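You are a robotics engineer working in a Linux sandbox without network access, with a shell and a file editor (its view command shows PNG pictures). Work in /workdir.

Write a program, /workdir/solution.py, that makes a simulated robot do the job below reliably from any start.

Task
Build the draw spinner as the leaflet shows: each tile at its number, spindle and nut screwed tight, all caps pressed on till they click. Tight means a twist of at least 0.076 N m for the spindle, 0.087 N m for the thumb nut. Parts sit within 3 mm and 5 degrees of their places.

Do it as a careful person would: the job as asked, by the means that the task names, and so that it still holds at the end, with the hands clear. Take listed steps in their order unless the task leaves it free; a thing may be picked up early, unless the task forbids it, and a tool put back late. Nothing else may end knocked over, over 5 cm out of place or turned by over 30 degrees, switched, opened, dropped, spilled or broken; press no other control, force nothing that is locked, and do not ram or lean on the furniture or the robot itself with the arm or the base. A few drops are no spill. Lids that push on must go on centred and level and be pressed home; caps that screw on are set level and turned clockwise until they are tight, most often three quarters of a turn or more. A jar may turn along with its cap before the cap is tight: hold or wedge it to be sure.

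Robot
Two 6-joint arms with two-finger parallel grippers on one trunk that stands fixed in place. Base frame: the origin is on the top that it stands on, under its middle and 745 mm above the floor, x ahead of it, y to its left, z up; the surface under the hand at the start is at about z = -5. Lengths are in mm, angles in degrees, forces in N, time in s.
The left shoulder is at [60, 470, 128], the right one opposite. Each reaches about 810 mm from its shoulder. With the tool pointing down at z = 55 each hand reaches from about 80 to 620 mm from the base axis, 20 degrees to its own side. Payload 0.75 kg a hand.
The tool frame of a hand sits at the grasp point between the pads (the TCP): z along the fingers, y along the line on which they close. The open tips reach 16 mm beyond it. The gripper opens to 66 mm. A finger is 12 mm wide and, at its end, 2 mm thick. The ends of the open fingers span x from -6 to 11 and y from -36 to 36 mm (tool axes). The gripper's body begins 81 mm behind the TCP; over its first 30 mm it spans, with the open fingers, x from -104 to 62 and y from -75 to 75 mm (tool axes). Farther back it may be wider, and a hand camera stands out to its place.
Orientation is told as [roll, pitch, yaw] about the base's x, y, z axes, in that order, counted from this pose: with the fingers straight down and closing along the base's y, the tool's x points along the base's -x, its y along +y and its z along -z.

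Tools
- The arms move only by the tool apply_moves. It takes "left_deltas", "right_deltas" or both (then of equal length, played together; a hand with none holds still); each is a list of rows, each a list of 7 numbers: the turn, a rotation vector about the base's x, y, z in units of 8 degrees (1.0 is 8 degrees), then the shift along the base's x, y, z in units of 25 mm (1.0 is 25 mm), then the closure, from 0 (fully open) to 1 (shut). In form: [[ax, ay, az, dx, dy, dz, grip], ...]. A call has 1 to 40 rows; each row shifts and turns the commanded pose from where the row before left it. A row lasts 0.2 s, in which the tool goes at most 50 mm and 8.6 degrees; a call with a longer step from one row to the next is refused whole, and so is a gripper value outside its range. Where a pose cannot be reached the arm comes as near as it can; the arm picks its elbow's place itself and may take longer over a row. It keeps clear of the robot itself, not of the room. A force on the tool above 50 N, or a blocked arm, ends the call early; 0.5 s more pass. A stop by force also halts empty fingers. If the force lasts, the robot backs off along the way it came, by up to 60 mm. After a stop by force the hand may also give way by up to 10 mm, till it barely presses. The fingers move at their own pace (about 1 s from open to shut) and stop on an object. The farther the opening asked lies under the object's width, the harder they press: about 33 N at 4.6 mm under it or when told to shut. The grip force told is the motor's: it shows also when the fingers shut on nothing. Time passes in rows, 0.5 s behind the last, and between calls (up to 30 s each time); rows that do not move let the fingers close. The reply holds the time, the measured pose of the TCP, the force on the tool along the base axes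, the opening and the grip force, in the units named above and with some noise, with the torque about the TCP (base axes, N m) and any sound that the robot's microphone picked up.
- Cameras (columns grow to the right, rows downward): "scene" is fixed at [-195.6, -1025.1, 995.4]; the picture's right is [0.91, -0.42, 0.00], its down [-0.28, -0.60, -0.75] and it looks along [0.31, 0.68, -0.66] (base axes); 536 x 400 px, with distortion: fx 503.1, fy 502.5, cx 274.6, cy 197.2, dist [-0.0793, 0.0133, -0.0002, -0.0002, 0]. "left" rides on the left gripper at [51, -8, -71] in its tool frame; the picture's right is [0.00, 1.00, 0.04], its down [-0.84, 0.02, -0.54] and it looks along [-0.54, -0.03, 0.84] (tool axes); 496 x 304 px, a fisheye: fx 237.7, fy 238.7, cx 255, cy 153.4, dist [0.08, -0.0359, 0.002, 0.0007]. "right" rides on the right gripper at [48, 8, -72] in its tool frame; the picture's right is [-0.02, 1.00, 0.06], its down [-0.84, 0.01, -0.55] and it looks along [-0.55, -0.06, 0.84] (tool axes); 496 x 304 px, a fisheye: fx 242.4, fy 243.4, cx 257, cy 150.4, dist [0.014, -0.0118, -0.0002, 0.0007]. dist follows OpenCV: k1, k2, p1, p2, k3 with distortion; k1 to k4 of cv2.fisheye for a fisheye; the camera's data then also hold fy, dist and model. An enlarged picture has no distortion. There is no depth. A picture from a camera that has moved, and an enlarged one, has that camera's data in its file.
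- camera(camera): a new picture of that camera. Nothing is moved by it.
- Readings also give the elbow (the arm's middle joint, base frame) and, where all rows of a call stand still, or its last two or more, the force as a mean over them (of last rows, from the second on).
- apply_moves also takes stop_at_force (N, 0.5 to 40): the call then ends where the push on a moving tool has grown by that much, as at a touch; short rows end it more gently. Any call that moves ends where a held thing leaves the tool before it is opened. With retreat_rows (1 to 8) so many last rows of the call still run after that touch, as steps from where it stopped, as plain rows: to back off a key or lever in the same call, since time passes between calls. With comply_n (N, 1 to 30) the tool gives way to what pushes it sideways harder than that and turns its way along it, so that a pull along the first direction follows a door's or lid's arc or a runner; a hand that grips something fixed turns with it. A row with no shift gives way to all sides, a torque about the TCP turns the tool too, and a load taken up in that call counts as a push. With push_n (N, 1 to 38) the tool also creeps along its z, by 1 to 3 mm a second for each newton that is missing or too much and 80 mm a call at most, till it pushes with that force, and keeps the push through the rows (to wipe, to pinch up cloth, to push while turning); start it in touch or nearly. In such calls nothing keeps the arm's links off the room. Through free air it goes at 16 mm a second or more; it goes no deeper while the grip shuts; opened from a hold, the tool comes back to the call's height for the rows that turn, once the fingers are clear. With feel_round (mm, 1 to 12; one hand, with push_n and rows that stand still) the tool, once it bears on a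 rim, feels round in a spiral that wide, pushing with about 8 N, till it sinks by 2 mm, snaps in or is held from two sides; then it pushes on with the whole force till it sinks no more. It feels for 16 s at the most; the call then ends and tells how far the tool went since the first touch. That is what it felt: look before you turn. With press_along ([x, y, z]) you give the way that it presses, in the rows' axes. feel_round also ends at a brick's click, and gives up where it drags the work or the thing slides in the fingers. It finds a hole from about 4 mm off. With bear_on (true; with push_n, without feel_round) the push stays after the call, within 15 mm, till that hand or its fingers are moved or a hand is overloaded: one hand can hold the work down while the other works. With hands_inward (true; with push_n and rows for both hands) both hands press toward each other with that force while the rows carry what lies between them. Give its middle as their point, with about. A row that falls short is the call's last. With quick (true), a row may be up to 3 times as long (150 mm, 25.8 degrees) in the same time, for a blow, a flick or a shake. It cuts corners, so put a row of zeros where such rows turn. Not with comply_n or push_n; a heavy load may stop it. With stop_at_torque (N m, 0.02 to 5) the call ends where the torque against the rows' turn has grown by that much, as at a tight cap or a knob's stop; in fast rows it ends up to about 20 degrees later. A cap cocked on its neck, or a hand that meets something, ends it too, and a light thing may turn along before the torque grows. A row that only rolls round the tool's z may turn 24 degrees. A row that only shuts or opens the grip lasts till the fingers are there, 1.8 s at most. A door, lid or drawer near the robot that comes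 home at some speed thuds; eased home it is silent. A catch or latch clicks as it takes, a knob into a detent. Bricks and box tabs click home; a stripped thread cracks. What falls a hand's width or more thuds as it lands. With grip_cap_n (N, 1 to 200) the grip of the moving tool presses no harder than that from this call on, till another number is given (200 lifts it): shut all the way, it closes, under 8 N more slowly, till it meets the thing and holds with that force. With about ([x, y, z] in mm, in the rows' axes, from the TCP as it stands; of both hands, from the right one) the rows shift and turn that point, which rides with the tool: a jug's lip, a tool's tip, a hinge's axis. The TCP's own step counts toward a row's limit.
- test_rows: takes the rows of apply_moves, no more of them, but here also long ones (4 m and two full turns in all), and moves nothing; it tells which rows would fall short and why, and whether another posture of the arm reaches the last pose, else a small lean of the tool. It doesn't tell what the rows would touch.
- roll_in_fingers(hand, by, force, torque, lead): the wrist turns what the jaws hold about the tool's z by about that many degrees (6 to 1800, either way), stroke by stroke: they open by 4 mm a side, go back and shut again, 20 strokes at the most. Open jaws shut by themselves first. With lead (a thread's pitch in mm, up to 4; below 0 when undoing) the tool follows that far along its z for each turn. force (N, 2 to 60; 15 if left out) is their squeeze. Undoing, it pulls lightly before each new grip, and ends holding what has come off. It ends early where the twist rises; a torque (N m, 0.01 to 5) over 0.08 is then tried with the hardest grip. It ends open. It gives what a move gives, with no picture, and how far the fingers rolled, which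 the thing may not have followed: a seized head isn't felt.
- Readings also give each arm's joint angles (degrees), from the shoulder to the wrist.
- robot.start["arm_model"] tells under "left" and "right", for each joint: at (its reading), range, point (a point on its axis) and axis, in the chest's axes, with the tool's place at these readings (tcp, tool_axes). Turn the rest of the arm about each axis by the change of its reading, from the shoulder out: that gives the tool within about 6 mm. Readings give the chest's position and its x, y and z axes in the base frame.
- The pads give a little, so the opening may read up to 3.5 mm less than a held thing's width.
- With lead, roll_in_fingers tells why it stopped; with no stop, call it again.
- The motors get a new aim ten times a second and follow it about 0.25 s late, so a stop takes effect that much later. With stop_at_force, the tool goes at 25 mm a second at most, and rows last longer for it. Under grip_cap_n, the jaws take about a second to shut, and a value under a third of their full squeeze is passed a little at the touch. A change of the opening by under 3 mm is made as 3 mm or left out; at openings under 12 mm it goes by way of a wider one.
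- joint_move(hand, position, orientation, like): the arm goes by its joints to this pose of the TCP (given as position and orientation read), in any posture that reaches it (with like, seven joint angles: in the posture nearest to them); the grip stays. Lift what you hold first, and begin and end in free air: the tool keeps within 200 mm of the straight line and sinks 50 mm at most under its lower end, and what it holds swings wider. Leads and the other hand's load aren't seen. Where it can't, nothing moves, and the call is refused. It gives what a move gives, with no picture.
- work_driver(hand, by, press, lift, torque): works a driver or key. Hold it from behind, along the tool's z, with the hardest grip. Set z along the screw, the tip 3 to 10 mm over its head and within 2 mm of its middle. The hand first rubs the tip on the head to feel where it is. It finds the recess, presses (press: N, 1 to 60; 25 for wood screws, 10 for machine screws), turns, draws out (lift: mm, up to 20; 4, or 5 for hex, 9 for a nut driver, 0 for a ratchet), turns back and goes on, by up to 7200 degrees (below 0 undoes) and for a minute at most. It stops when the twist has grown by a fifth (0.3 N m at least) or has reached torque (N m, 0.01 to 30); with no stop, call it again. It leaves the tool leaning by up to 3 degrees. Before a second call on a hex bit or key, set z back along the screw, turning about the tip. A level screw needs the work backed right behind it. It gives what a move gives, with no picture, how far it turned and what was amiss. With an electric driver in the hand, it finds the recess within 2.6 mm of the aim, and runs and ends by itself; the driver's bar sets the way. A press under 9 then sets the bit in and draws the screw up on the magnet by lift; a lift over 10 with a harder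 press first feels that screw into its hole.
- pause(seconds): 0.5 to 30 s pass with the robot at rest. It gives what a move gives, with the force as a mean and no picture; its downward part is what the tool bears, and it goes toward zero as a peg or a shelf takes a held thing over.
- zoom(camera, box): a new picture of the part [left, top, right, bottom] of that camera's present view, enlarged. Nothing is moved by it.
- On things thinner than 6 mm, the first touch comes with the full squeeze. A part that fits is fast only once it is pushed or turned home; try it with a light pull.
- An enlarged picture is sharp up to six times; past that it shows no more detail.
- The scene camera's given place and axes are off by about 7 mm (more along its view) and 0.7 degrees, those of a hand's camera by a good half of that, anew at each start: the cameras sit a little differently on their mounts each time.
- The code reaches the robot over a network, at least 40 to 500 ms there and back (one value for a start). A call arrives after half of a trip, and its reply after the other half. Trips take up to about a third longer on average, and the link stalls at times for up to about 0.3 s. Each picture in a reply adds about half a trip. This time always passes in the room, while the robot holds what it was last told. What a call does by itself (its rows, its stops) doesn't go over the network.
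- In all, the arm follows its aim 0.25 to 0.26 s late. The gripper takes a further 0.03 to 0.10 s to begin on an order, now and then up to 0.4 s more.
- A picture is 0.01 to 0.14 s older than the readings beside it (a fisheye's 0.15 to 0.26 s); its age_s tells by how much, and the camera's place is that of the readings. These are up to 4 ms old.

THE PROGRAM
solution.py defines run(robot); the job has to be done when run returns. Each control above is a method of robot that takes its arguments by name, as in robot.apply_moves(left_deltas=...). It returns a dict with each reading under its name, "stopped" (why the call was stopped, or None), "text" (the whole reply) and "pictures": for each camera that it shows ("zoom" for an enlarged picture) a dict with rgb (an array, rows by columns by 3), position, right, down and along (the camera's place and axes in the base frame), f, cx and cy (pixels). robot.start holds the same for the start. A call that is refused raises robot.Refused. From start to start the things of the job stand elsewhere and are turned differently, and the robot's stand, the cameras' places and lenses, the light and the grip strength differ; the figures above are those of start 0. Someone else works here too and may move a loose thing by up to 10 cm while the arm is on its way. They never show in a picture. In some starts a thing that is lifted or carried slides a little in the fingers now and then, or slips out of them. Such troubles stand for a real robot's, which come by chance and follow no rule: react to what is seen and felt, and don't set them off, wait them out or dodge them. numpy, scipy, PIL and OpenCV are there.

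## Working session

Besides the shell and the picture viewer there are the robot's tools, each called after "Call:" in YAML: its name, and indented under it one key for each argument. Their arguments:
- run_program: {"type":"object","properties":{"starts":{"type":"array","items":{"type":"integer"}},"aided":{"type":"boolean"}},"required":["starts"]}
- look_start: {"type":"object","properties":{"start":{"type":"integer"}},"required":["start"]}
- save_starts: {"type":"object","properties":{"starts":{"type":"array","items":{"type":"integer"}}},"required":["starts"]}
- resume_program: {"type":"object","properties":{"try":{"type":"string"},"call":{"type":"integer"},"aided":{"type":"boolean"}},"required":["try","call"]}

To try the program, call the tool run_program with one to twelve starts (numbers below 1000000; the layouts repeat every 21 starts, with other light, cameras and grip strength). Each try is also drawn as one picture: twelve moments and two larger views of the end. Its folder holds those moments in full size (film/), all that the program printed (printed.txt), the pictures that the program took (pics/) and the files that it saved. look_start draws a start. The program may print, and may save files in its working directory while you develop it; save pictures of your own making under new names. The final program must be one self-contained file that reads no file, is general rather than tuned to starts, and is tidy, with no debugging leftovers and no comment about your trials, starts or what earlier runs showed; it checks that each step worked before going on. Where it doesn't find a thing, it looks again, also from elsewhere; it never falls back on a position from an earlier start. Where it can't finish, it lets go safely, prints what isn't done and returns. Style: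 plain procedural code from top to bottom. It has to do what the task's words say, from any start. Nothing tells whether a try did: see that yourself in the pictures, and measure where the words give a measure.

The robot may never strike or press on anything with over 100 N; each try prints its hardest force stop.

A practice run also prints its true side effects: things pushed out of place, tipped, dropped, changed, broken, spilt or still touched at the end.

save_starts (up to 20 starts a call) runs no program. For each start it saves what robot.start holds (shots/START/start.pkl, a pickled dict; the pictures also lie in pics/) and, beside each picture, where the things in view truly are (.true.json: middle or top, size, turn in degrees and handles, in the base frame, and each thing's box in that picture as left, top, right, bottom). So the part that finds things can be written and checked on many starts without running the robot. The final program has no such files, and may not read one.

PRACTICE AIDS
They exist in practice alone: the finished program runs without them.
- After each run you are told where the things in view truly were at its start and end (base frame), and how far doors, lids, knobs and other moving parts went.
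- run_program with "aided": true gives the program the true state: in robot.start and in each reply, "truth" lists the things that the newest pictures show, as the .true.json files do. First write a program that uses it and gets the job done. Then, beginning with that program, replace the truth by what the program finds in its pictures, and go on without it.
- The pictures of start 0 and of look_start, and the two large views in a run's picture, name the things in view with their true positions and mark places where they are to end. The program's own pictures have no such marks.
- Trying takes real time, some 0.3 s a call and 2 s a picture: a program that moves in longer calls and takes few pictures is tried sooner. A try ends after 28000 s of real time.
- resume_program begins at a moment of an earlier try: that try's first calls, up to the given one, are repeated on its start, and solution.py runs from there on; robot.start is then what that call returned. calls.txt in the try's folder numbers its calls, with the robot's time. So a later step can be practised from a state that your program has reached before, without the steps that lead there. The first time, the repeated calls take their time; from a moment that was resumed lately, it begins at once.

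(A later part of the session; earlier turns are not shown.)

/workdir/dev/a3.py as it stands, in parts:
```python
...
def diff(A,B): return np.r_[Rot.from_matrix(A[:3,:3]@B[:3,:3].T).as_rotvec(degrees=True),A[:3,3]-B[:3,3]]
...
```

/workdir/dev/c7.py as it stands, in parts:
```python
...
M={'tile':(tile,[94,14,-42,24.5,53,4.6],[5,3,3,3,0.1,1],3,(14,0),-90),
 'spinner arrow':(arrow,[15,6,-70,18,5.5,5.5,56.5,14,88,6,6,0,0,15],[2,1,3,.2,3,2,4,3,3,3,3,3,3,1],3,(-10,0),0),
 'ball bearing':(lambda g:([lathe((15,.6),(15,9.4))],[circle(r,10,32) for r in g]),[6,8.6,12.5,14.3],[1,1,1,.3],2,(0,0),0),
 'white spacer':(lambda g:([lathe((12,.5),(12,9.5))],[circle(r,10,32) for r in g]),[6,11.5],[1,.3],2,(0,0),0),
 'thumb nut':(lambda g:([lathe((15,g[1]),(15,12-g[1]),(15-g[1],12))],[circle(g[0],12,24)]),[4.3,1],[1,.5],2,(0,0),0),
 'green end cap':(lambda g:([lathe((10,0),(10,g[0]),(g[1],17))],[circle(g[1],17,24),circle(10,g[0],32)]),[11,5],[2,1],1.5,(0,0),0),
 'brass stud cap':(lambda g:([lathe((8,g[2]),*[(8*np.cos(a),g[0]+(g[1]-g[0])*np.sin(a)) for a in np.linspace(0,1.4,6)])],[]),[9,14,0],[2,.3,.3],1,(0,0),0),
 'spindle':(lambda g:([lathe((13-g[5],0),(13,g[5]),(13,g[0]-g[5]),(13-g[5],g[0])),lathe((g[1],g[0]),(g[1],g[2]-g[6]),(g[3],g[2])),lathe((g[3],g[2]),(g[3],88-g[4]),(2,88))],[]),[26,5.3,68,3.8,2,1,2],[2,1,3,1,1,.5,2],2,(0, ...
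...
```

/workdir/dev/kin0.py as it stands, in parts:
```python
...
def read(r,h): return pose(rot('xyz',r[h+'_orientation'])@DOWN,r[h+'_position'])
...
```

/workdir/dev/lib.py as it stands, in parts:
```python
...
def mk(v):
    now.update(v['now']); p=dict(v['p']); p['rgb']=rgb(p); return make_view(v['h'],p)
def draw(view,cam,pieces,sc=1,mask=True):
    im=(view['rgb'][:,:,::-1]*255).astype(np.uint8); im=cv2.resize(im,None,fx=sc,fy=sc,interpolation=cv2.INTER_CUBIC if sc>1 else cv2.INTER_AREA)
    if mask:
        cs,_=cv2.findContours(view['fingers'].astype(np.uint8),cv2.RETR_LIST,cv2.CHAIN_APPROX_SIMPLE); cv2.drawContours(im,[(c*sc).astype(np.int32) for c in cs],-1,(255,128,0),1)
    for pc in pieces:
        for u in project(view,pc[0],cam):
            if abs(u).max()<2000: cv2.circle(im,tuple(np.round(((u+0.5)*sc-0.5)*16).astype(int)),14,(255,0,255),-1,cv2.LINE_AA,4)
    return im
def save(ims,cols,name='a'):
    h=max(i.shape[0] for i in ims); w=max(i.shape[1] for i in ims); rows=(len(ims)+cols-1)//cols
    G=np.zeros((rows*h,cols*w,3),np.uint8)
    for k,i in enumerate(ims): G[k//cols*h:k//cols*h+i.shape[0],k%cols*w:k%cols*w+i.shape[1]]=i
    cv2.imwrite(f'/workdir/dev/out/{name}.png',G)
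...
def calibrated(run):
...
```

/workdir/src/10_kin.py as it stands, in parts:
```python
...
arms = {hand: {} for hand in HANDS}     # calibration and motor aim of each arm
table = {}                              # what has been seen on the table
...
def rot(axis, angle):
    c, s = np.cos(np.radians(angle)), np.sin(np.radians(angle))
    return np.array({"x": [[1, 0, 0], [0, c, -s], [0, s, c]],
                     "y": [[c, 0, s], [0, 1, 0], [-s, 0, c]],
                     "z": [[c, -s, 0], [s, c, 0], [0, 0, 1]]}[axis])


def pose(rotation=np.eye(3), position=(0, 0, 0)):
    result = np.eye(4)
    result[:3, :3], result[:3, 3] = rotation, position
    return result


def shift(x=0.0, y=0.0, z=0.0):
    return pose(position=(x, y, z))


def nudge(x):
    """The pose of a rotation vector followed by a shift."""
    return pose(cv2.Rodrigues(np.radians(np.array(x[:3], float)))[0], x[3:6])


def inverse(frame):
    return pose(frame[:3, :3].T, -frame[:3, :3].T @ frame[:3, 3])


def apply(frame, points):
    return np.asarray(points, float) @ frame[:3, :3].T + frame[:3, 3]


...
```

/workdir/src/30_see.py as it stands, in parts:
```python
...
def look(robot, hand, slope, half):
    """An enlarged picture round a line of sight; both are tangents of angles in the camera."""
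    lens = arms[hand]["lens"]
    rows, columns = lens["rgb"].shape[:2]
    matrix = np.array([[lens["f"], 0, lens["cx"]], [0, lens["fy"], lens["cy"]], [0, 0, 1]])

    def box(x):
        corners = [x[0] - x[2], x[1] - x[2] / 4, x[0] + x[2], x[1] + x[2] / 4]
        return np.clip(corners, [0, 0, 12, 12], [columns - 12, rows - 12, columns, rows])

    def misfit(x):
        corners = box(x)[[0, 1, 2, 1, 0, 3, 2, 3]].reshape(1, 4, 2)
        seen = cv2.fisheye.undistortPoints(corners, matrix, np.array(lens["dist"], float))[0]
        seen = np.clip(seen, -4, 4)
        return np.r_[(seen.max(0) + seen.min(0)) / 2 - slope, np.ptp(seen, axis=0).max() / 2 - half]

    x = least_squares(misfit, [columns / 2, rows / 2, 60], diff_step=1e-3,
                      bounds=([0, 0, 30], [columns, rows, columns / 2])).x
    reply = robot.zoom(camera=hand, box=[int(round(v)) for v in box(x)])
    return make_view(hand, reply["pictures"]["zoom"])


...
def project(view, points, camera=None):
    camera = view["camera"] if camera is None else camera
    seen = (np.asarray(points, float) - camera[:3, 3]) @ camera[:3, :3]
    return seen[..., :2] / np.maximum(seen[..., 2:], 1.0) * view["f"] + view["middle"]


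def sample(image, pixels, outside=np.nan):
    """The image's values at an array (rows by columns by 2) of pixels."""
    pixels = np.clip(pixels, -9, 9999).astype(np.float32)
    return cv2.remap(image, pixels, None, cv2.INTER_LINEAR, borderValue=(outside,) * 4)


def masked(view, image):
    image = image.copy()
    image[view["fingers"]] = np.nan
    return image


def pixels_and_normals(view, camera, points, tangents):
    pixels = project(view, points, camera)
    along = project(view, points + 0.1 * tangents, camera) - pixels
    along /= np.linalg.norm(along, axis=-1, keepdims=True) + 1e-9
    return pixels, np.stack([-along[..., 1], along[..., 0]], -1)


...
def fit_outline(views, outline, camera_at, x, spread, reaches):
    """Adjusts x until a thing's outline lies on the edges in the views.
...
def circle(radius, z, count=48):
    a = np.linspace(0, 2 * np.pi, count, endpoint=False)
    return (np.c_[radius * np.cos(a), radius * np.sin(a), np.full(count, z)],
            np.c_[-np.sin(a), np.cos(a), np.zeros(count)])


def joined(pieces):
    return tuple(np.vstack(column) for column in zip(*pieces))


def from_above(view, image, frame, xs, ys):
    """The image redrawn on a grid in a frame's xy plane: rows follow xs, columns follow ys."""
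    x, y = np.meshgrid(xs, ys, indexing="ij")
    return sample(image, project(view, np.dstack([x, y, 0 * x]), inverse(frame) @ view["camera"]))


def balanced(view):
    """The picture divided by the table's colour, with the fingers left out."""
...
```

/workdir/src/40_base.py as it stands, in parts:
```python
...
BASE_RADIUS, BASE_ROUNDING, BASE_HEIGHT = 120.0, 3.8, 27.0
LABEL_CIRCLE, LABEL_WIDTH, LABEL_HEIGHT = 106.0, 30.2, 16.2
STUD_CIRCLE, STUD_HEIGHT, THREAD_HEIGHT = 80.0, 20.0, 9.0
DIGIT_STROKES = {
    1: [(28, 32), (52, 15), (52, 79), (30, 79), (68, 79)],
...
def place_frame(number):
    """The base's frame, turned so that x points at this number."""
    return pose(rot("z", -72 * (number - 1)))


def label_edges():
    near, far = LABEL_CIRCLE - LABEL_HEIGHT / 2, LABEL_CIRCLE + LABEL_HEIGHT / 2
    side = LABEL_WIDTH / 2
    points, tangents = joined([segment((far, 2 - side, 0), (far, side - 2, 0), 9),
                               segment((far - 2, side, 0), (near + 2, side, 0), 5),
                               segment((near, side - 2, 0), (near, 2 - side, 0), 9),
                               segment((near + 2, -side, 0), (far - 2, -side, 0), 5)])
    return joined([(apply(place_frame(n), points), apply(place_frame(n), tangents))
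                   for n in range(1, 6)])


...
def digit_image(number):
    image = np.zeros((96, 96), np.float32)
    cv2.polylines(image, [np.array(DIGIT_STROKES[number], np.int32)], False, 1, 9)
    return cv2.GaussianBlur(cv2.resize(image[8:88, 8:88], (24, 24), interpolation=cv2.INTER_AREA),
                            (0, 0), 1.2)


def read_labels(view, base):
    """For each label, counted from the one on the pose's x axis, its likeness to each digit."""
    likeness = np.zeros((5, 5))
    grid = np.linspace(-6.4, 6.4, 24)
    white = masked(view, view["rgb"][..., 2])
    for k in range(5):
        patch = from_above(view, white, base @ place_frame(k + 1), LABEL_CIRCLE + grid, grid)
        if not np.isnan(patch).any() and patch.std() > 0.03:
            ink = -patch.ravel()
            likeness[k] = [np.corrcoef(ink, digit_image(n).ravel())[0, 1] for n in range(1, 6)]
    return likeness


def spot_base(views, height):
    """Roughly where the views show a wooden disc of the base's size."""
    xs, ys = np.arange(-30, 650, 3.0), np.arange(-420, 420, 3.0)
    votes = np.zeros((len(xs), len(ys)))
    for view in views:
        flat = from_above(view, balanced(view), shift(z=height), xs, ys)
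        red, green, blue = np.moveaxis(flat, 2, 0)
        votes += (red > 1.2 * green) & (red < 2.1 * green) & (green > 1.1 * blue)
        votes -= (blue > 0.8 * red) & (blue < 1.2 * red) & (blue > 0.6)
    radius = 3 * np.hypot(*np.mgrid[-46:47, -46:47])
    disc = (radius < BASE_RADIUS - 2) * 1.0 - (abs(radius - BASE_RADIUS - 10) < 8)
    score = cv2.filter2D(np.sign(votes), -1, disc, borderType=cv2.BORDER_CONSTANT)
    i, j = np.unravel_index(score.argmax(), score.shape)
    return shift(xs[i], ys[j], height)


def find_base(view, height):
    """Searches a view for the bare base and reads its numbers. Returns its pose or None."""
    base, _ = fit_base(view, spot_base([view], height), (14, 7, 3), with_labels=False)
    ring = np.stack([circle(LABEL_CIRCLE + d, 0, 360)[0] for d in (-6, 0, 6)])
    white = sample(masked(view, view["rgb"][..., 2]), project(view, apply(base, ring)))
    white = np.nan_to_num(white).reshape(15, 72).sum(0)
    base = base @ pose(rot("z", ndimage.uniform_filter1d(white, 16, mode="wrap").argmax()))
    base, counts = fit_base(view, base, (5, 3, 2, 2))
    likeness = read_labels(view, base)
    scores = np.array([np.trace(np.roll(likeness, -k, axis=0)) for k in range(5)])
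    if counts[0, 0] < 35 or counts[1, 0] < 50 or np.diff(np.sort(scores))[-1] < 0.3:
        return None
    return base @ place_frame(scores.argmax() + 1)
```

View /workdir/dev/out/a.png

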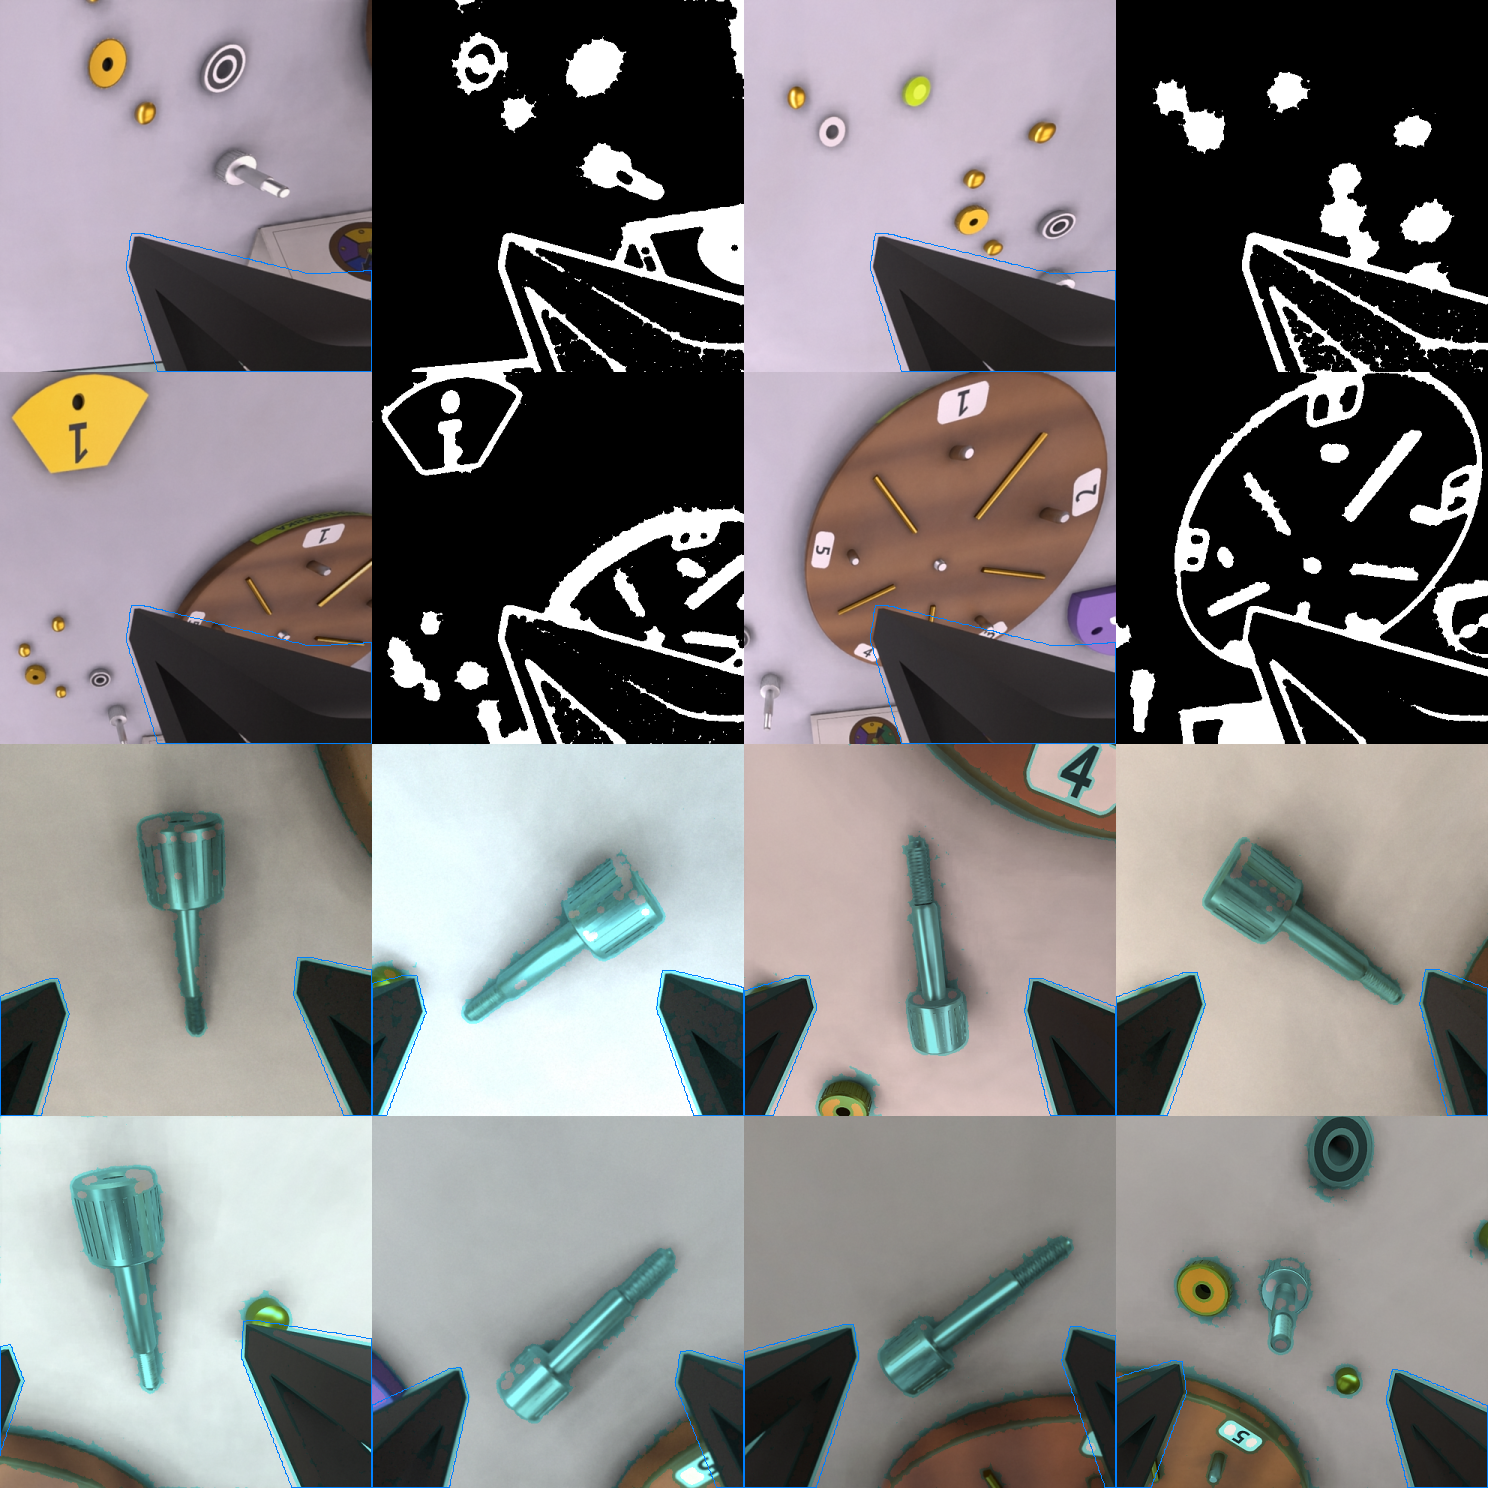

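```bash
cd /workdir; python3 - <<'E'
p='/workdir/src/30_see.py'; s=open(p).read()
s=s.replace("corners = [x[0] - x[2], x[1] - x[2] / 4, x[0] + x[2], x[1] + x[2] / 4]","corners = [x[0] - x[2], x[1] - 8, x[0] + x[2], x[1] + 8]").replace("bounds=([0, 0, 30], [columns, rows, columns / 2])","bounds=([0, 8, 30], [columns, rows - 8, columns / 2])")
q='/workdir/src/50_parts.py'; t=open(q).read()
s=s.replace("def from_above(",t+"def from_above(")
open(p,'w').write(s)
p='/workdir/src/40_base.py'; s=open(p).read()
i=s.index('def read_labels'); j=s.index('def spot_base')
s=s[:i]+'''def read_digit(view, frame, height):
    """How like each of the digits 1 to 5 the dark print at a frame's origin is."""
    grid = np.linspace(-0.54, 0.54, 48) * height
    patch = from_above(view, masked(view, view["rgb"].mean(2)), frame, grid, grid)
    if np.isnan(patch).any() or patch.std() < 0.02:
        return np.zeros(5)
    ink = -cv2.resize(patch, (24, 24), interpolation=cv2.INTER_AREA).ravel()
    return np.array([np.corrcoef(ink, digit_image(n).ravel())[0, 1] for n in NUMBERS])


'''+s[j:]
s=s.replace("likeness = read_labels(view, base)","likeness = [read_digit(view, base @ place_frame(n) @ shift(LABEL_CIRCLE), 12.2) for n in NUMBERS]")
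s=s.replace("DIGIT_STROKES = {","NUMBERS = (1, 2, 3, 4, 5)\nDIGIT_STROKES = {").replace("for n in range(1, 6)","for n in NUMBERS")
open(p,'w').write(s)
E
cat > src/50_parts.py <<'E'
# ---------------------------------------------------------------- the parts

# solids: convex pieces; rings: radius and height of circles that show from above; count: how many.
KINDS = {
    "tile": dict(count=5, rings=[(4.8, 14)], solids=[prism(
        [(-42.05, 24.15)] + [(94 * np.cos(a) - 80, 94 * np.sin(a))
                             for a in np.linspace(0, 0.598, 9)], 14)]),
    "stud cap": dict(count=5, rings=[], solids=[
        lathe((7.95, 0), (7.95, 10.7), (6.7, 12.2), (4.6, 13.1), (1.4, 13.6))]),
    "spindle": dict(count=1, rings=[], solids=[
        lathe((12, 0), (13, 1), (13, 23.5), (12.5, 24)), lathe((5.3, 24), (5.3, 64), (3.7, 66.5)),
        lathe((3.7, 66.5), (3.7, 86.5), (2, 88))]),
    "bearing": dict(count=1, rings=[(6, 10), (8.5, 10), (12.5, 10)],
                    solids=[lathe((15, 0.6), (15, 9.4))]),
    "arrow": dict(count=1, rings=[(6, 20)], solids=[
        lathe((15, 0), (15, 19.5)), prism([(-70, 18), (-10, 5.5)], 5.5),
        prism([(10, 5.5), (57, 5.5)], 5.8), prism([(56.4, 13.7), (87.8, 0)], 5.5)]),
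    "spacer": dict(count=1, rings=[(6, 10), (11.9, 10)], solids=[lathe((12, 0.5), (12, 9.5))]),
    "thumb nut": dict(count=1, rings=[(4.25, 12)], solids=[lathe((15, 1), (15, 11), (14, 12))]),
    "end cap": dict(count=1, rings=[(10, 12)], solids=[lathe((10, 0), (10, 12), (5, 17))]),
}
SPINDLE_LYING = shift(z=16.2) @ pose(rot("y", 98.2))
HUES = [(-25, 22, ["tile"]), (22, 62, ["tile", "stud cap", "thumb nut"]), (56, 105, ["end cap"]),
        (105, 185, ["tile"]), (185, 246, ["tile"]), (246, 325, ["tile"])]


def part_edges(view, camera, kind):
    """The part's contour, and the rings on it if the camera is above them."""
    solids, rings = KINDS[kind]["solids"], KINDS[kind]["rings"]
    spacing = min(np.ptp(np.vstack(solids), axis=0).max() / 18, 3.5)
    return [silhouette(view, camera, solids, spacing)] + [
        circle(radius, z, 28) for radius, z in rings if camera[2, 3] > z + 20]


def covered(view, frame, solids, margin):
    """A mask of where the solids show, widened by so many pixels."""
    mask = np.zeros(view["rgb"].shape[:2], np.uint8)
    for corners in solids:
        pixels = project(view, apply(frame, corners)).clip(-9999, 9999)
        cv2.fillConvexPoly(mask, cv2.convexHull(np.round(pixels).astype(np.int32)), 1)
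    return cv2.dilate(mask, disc(margin)) > 0


def disc(radius):
    return cv2.getStructuringElement(cv2.MORPH_ELLIPSE, (2 * radius + 1,) * 2)


def square_grid(half, step):
    steps = np.arange(-half, half + step / 2, step)
    return np.array([(x, y, 0) for x in steps for y in steps])


def search_part(view, kind, poses, offsets, slack, mask=None):
    """The pose, shifted by one of the offsets, whose outline best meets edges within the slack.

    With a mask, the contour should also have the mask on its inside only."""
    image, best = masked(view, view["rgb"]), (-np.inf, None)
    for frame in poses:
        camera = inverse(frame) @ view["camera"]
        pieces = part_edges(view, camera, kind)
        points, tangents = joined(pieces)
        across = pixels_and_normals(view, camera, points, tangents)[1]
        across *= max(slack * view["f"] / apply(inverse(camera), points.mean(0))[2], 1.5)
        pixels = project(view, apply(frame, points) + offsets[:, None])
        step = sample(image, pixels - across) - sample(image, pixels + across)
        score = np.nan_to_num(np.tanh(abs(step).sum(2) / 0.3), nan=0.4).mean(1)
        if mask is not None:
            inside = sample(mask, pixels - across, 0) - sample(mask, pixels + across, 0)
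            score += 1.5 * inside[:, :len(pieces[0][0])].mean(1)
        if score.max() > best[0]:
            best = score.max(), shift(*offsets[score.argmax()]) @ frame
    return best[1]


def fit_part(view, kind, guess, axes, spread, reaches=(5, 3, 2)):
    """Refines a pose by turns about and shifts along the given axes.

    Returns it with the share of its visible outline that matches and the share that is visible."""
    image = masked(view, view["rgb"])

    def moved(x):
        return axes @ nudge(x) @ inverse(axes) @ guess

    x, counts = fit_outline(
        [view], lambda _, camera: [(*edge, image, 0.02) for edge in part_edges(view, camera, kind)],
        lambda _, x: inverse(moved(x)) @ view["camera"], np.zeros(6), spread, reaches)
    matched, visible, every = counts.sum(0)
    return moved(x), matched / max(visible, 1), visible / every


def middle_of(kind, frame):
    corners = np.vstack(KINDS[kind]["solids"])
    return apply(frame, (corners.min(0) + corners.max(0)) / 2)


def turned(frame, point, angle):
    """The pose turned about the upright line through a point."""
    return shift(*point) @ pose(rot("z", angle)) @ shift(*-point) @ frame


def blobs(view, mask, height):
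    """The middle and area of each patch of a mask, taken as lying at this height."""
    xs, ys = view["camera"][:2, 3:] + np.arange(-330, 330, 1.5)
    flat = from_above(view, mask, shift(z=height), xs, ys) > 0.5
    _, _, stats, middles = cv2.connectedComponentsWithStats(flat.astype(np.uint8))
    return [(np.array([xs[0] + 1.5 * i, ys[0] + 1.5 * j]), 1.5 ** 2 * area)
            for (j, i), area in zip(middles[1:], stats[1:, cv2.CC_STAT_AREA])]


def ring_spots(view, grey, height, radii, shades):
    """The places at this height that show concentric rings of these shades."""
    xs, ys = view["camera"][:2, 3:] + np.arange(-330, 330, 1.0)
    flat = np.nan_to_num(from_above(view, grey, shift(z=height), xs, ys), nan=1.0)
    pattern = np.float32(shades)[np.searchsorted(radii, np.hypot(*np.mgrid[-13:14, -13:14]))]
    likeness = cv2.matchTemplate(flat, pattern, cv2.TM_CCOEFF_NORMED)
    likeness[cv2.matchTemplate(flat, pattern, cv2.TM_CCOEFF) < 0.2 * pattern.var() * pattern.size] = 0
    peaks = np.argwhere((likeness > 0.5) & (likeness == cv2.dilate(likeness, disc(7))))
    return [np.array([xs[i + 13], ys[j + 13]]) for i, j in peaks]


def settle_on(view, kind, spot, level, rests, mask):
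    """Fits a part that rests near a spot. Returns what is known of it, or None if it isn't there."""
    point = np.array([*spot, 0])
    long = kind in ("tile", "arrow", "spindle")
    poses = [turned(shift(*(spot - middle_of(kind, rest)[:2]), level) @ rest, point, angle)
             for rest in rests
             for angle in range(0, 360, 8 if kind in ("tile", "arrow") or rest[2, 2] < 0.5 else 360)]
    frame = search_part(view, kind, poses, square_grid(*((20, 2.5) if long else (6, 1))),
                        3 if long else 1.2, mask)
    poses = [turned(frame, point, angle) for angle in (np.linspace(-6, 6, 9) if long else [0])]
    frame = search_part(view, kind, poses, square_grid(3 if long else 1.2, 0.6), 0.8, mask)
    frame, matched, visible = fit_part(view, kind, frame, shift(*middle_of(kind, frame)),
                                       [0.2, 0.2, 3 if long else 0.01, 3, 3, 1.5])
    if visible < 0.65 or matched < 0.3:
        return None
    return dict(kind=kind, pose=frame, match=matched, number=None,
                range=np.linalg.norm(middle_of(kind, frame) - view["camera"][:3, 3]))


def find_parts(view, kinds=tuple(KINDS)):
    """The loose parts of these kinds that a view shows on the table."""
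    level, found = table["z"], []
    rgb = np.nan_to_num(balanced(view), nan=1.0)
    hue, colourful, bright = np.moveaxis(
        cv2.cvtColor(cv2.GaussianBlur(rgb, (0, 0), 1.0), cv2.COLOR_RGB2HSV), 2, 0)
    base = [lathe((BASE_RADIUS, -2), (BASE_RADIUS, -BASE_HEIGHT))]
    free = ~view["fingers"] & ~covered(view, table["base"], base, 1)

    def consider(kind, spot, mask=None, rests=(np.eye(4),)):
        if kind in kinds and within_reach(spot):
            part = settle_on(view, kind, spot, level, rests, mask)
            if part and kind == "tile":
                likeness = abs(read_digit(view, part["pose"] @ shift(-24.9, 0, 14), 25.6))
                part = dict(part, number=int(likeness.argmax()) + 1, lk=np.sort(likeness)[-2:]) if likeness.max() > 0.3 else None
            found.extend([part] if part else [])

    def consider_blobs(mask, kinds, rests=(np.eye(4),)):
        mask = (mask & free).astype(np.float32)
        for (spot, area), kind in itertools.product(blobs(view, mask, level + 9), kinds):
            if 0.5 < area / AREAS[kind] < 3.2:
                consider(kind, spot, mask, rests)

    for low, high, coloured in HUES:
        consider_blobs(((hue - low) % 360 < high - low) & (colourful > 0.3) & (bright > 0.2), coloured)
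    consider_blobs(cv2.morphologyEx(((bright < 0.58) & (colourful < 0.3)).astype(np.uint8),
                                    cv2.MORPH_OPEN, disc(2)) > 0, ["arrow"])
    for kind, radii, shades in (("bearing", (6, 8.5, 12.5, 15), (0.4, 1, 0.3, 1, 0.8)),
                                ("spacer", (6, 12), (0.4, 1.1, 0.75))):
        for spot in ring_spots(view, np.where(free, rgb[..., 2], 1), level + 10, radii, shades):
            consider(kind, spot)
    for part in found:
        if part["match"] > 0.6:
            free &= ~covered(view, part["pose"], KINDS[part["kind"]]["solids"], 4)
    shade = np.sqrt(view["rgb"].mean(2))
    grain = abs(cv2.GaussianBlur(shade, (0, 0), 1.0) - cv2.GaussianBlur(shade, (0, 0), 2.0))
    steel = ((grain > 7 * max(np.median(grain), 0.0005)) & free).astype(np.uint8)
    steel = cv2.erode(cv2.dilate(steel, disc(5)), disc(7))
    steel = cv2.morphologyEx(steel * (colourful < 0.3), cv2.MORPH_OPEN, disc(3))
    consider_blobs(steel > 0, ["spindle"], (np.eye(4), SPINDLE_LYING))
    return found


AREAS = {"tile": 3900, "stud cap": 200, "thumb nut": 650, "end cap": 310, "arrow": 2900, "spindle": 1100}


def within_reach(spot):
    return spot[0] > -110 and any(100 < np.hypot(*(spot[:2] - arm["shoulder"][:2])) < 690
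                                  for arm in arms.values())


E
cd dev; cat > c9.py <<'E'
from lib import *
import sys,time,collections
NAME={'brass stud cap':'stud cap','ball bearing':'bearing','spinner arrow':'arrow','white spacer':'spacer','green end cap':'end cap'}
NUM=dict(yellow=1,green=2,red=3,blue=4,purple=5)
good=collections.defaultdict(list); bad=collections.defaultdict(list); miss=[]; ims=[]; lk=[]; t0=time.time(); nv=0
def crop(w,p,pieces,cam,txt):
    c=project(w,np.array(p,float)).astype(int).clip(80,416)*2; im=draw(w,cam,pieces,2)[c[1]-160:c[1]+160,c[0]-160:c[0]+160].copy(); im=cv2.resize(im,(256,256),interpolation=cv2.INTER_AREA); cv2.putText(im,txt,(3,14),0,.45,(0,0,255),1); return im
for run in sys.argv[1:]:
    S,V=calibrated(run); T=[t for t in S['truth'] if 'base' not in t['name']]; cnt=np.zeros(len(T),int)
    for v in V:
        if v['tag'] not in os.environ.get('TAGS','survey').split(): continue
        w=mk(v); F=find_parts(w); nv+=1; hit=set()
        for p in F:
            m=middle_of(p['kind'],p['pose']); ok=[k for k,t in enumerate(T) if ('tile' if 'tile' in t['name'] else NAME.get(t['name'],t['name']))==p['kind'] and np.hypot(*(m-t['centre'])[:2])<22 and (p['kind']!='tile' or NUM[t['name'].split()[0]]==p['number']) and (t['tilt']>45)==(p['pose'][2,2]<.5)]
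            (good if ok else bad)[p['kind']].append(p['match']); cam=inverse(p['pose'])@w['camera']
            if ok and p['match']>.55: hit|=set(ok)
            if ok and 'lk' in p: lk.append(p['lk'])
            if not ok and p['match']>.55: ims.append(crop(w,m,part_edges(w,cam,p['kind']),cam,f"F {run[9:]} {p['kind']} {p['match']:.2f} {p['range']:.0f}"))
        for k,t in enumerate(T):
            cnt[k]+=k in hit; c=np.array(t['centre']); px=project(w,c+circle(max(t['size'])/2+10,0,12)[0])
            if k not in hit and px.min()>0 and px.max()<495 and not w['fingers'][px[:,1].astype(int),px[:,0].astype(int)].any() and np.hypot(*(c-w['camera'][:3,3])[:2])<280: miss.append(crop(w,c,[],None,f"M {run[9:]} {t['name']}"))
    print(run,cnt)
for k in KINDS: print(k,len(good[k]),np.percentile(good[k],[0,5,25,50]) if good[k] else '', 'false',len(bad[k]),np.sort(bad[k])[::-1][:6])
print('digit',np.min(lk,0),np.max(lk,0),np.diff(lk).min(),'miss',len(miss),'false',len(ims),'s/view',(time.time()-t0)/nv)
save(ims[:14]+miss[:14],7)
E
export OMP_NUM_THREADS=1 OPENBLAS_NUM_THREADS=1; python3 c9.py 009_start{0,1,2,3,4,5,6,7,8,9,10,11} 011_start13 011_start14
```

```text
009_start0 [1 2 1 1 2 2 1 1 1 1 1 0 3 0 3 2]
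009_start1 [2 1 1 3 1 3 3 2 2 2 1 2 3 1 1 1]
009_start2 [1 2 0 2 4 1 2 1 2 2 3 3 1 2 1 2]
009_start3 [2 2 2 2 1 3 1 1 1 3 1 2 2 2 3 1]
009_start4 [1 2 2 1 1 2 1 1 1 3 1 0 3 1 2 2]
009_start5 [3 2 2 1 1 1 1 2 2 1 3 2 3 2 4 2]
009_start6 [2 2 1 1 2 0 3 1 1 3 0 1 2 1 1 1]
009_start7 [1 3 1 2 1 1 2 2 1 1 1 2 2 1 2 3]
009_start8 [2 2 0 1 1 2 1 2 2 1 2 3 2 1 0 3]
009_start9 [3 1 2 0 3 1 1 1 0 2 1 0 2 1 2 2]
009_start10 [2 2 1 2 2 1 3 1 1 0 1 1 2 0 2 1]
009_start11 [2 3 2 1 1 2 2 1 2 4 1 2 1 3 4 2]
011_start13 [3 2 3 3 3 2 0 3 0 0 1 2 2 2 1 1]
011_start14 [1 4 3 1 3 5 0 2 0 4 2 3 4 3 4 3]
tile 124 [0.57 0.69 0.79 0.84] false 1 [0.33]
stud cap 129 [0.36 0.49 0.7  0.85] false 51 [0.72 0.7  0.7  0.67 0.64 0.62]
spindle 28 [0.32 0.36 0.53 0.64] false 100 [0.85 0.62 0.54 0.53 0.49 0.49]
bearing 30 [0.45 0.49 0.61 0.72] false 0 []
arrow 22 [0.3  0.57 0.88 0.9 ] false 0 []
spacer 21 [0.71 0.71 0.77 0.79] false 23 [0.6  0.52 0.5  0.49 0.48 0.42]
thumb nut 30 [0.56 0.64 0.81 0.88] false 32 [0.58 0.56 0.54 0.53 0.47 0.46]
end cap 26 [0.64 0.72 0.78 0.83] false 13 [0.62 0.62 0.52 0.48 0.42 0.4 ]
digit [0.4  0.79] [0.85 0.96] 0.07712408321116515 miss 23 false 23 s/view 0.49303407831625506
```

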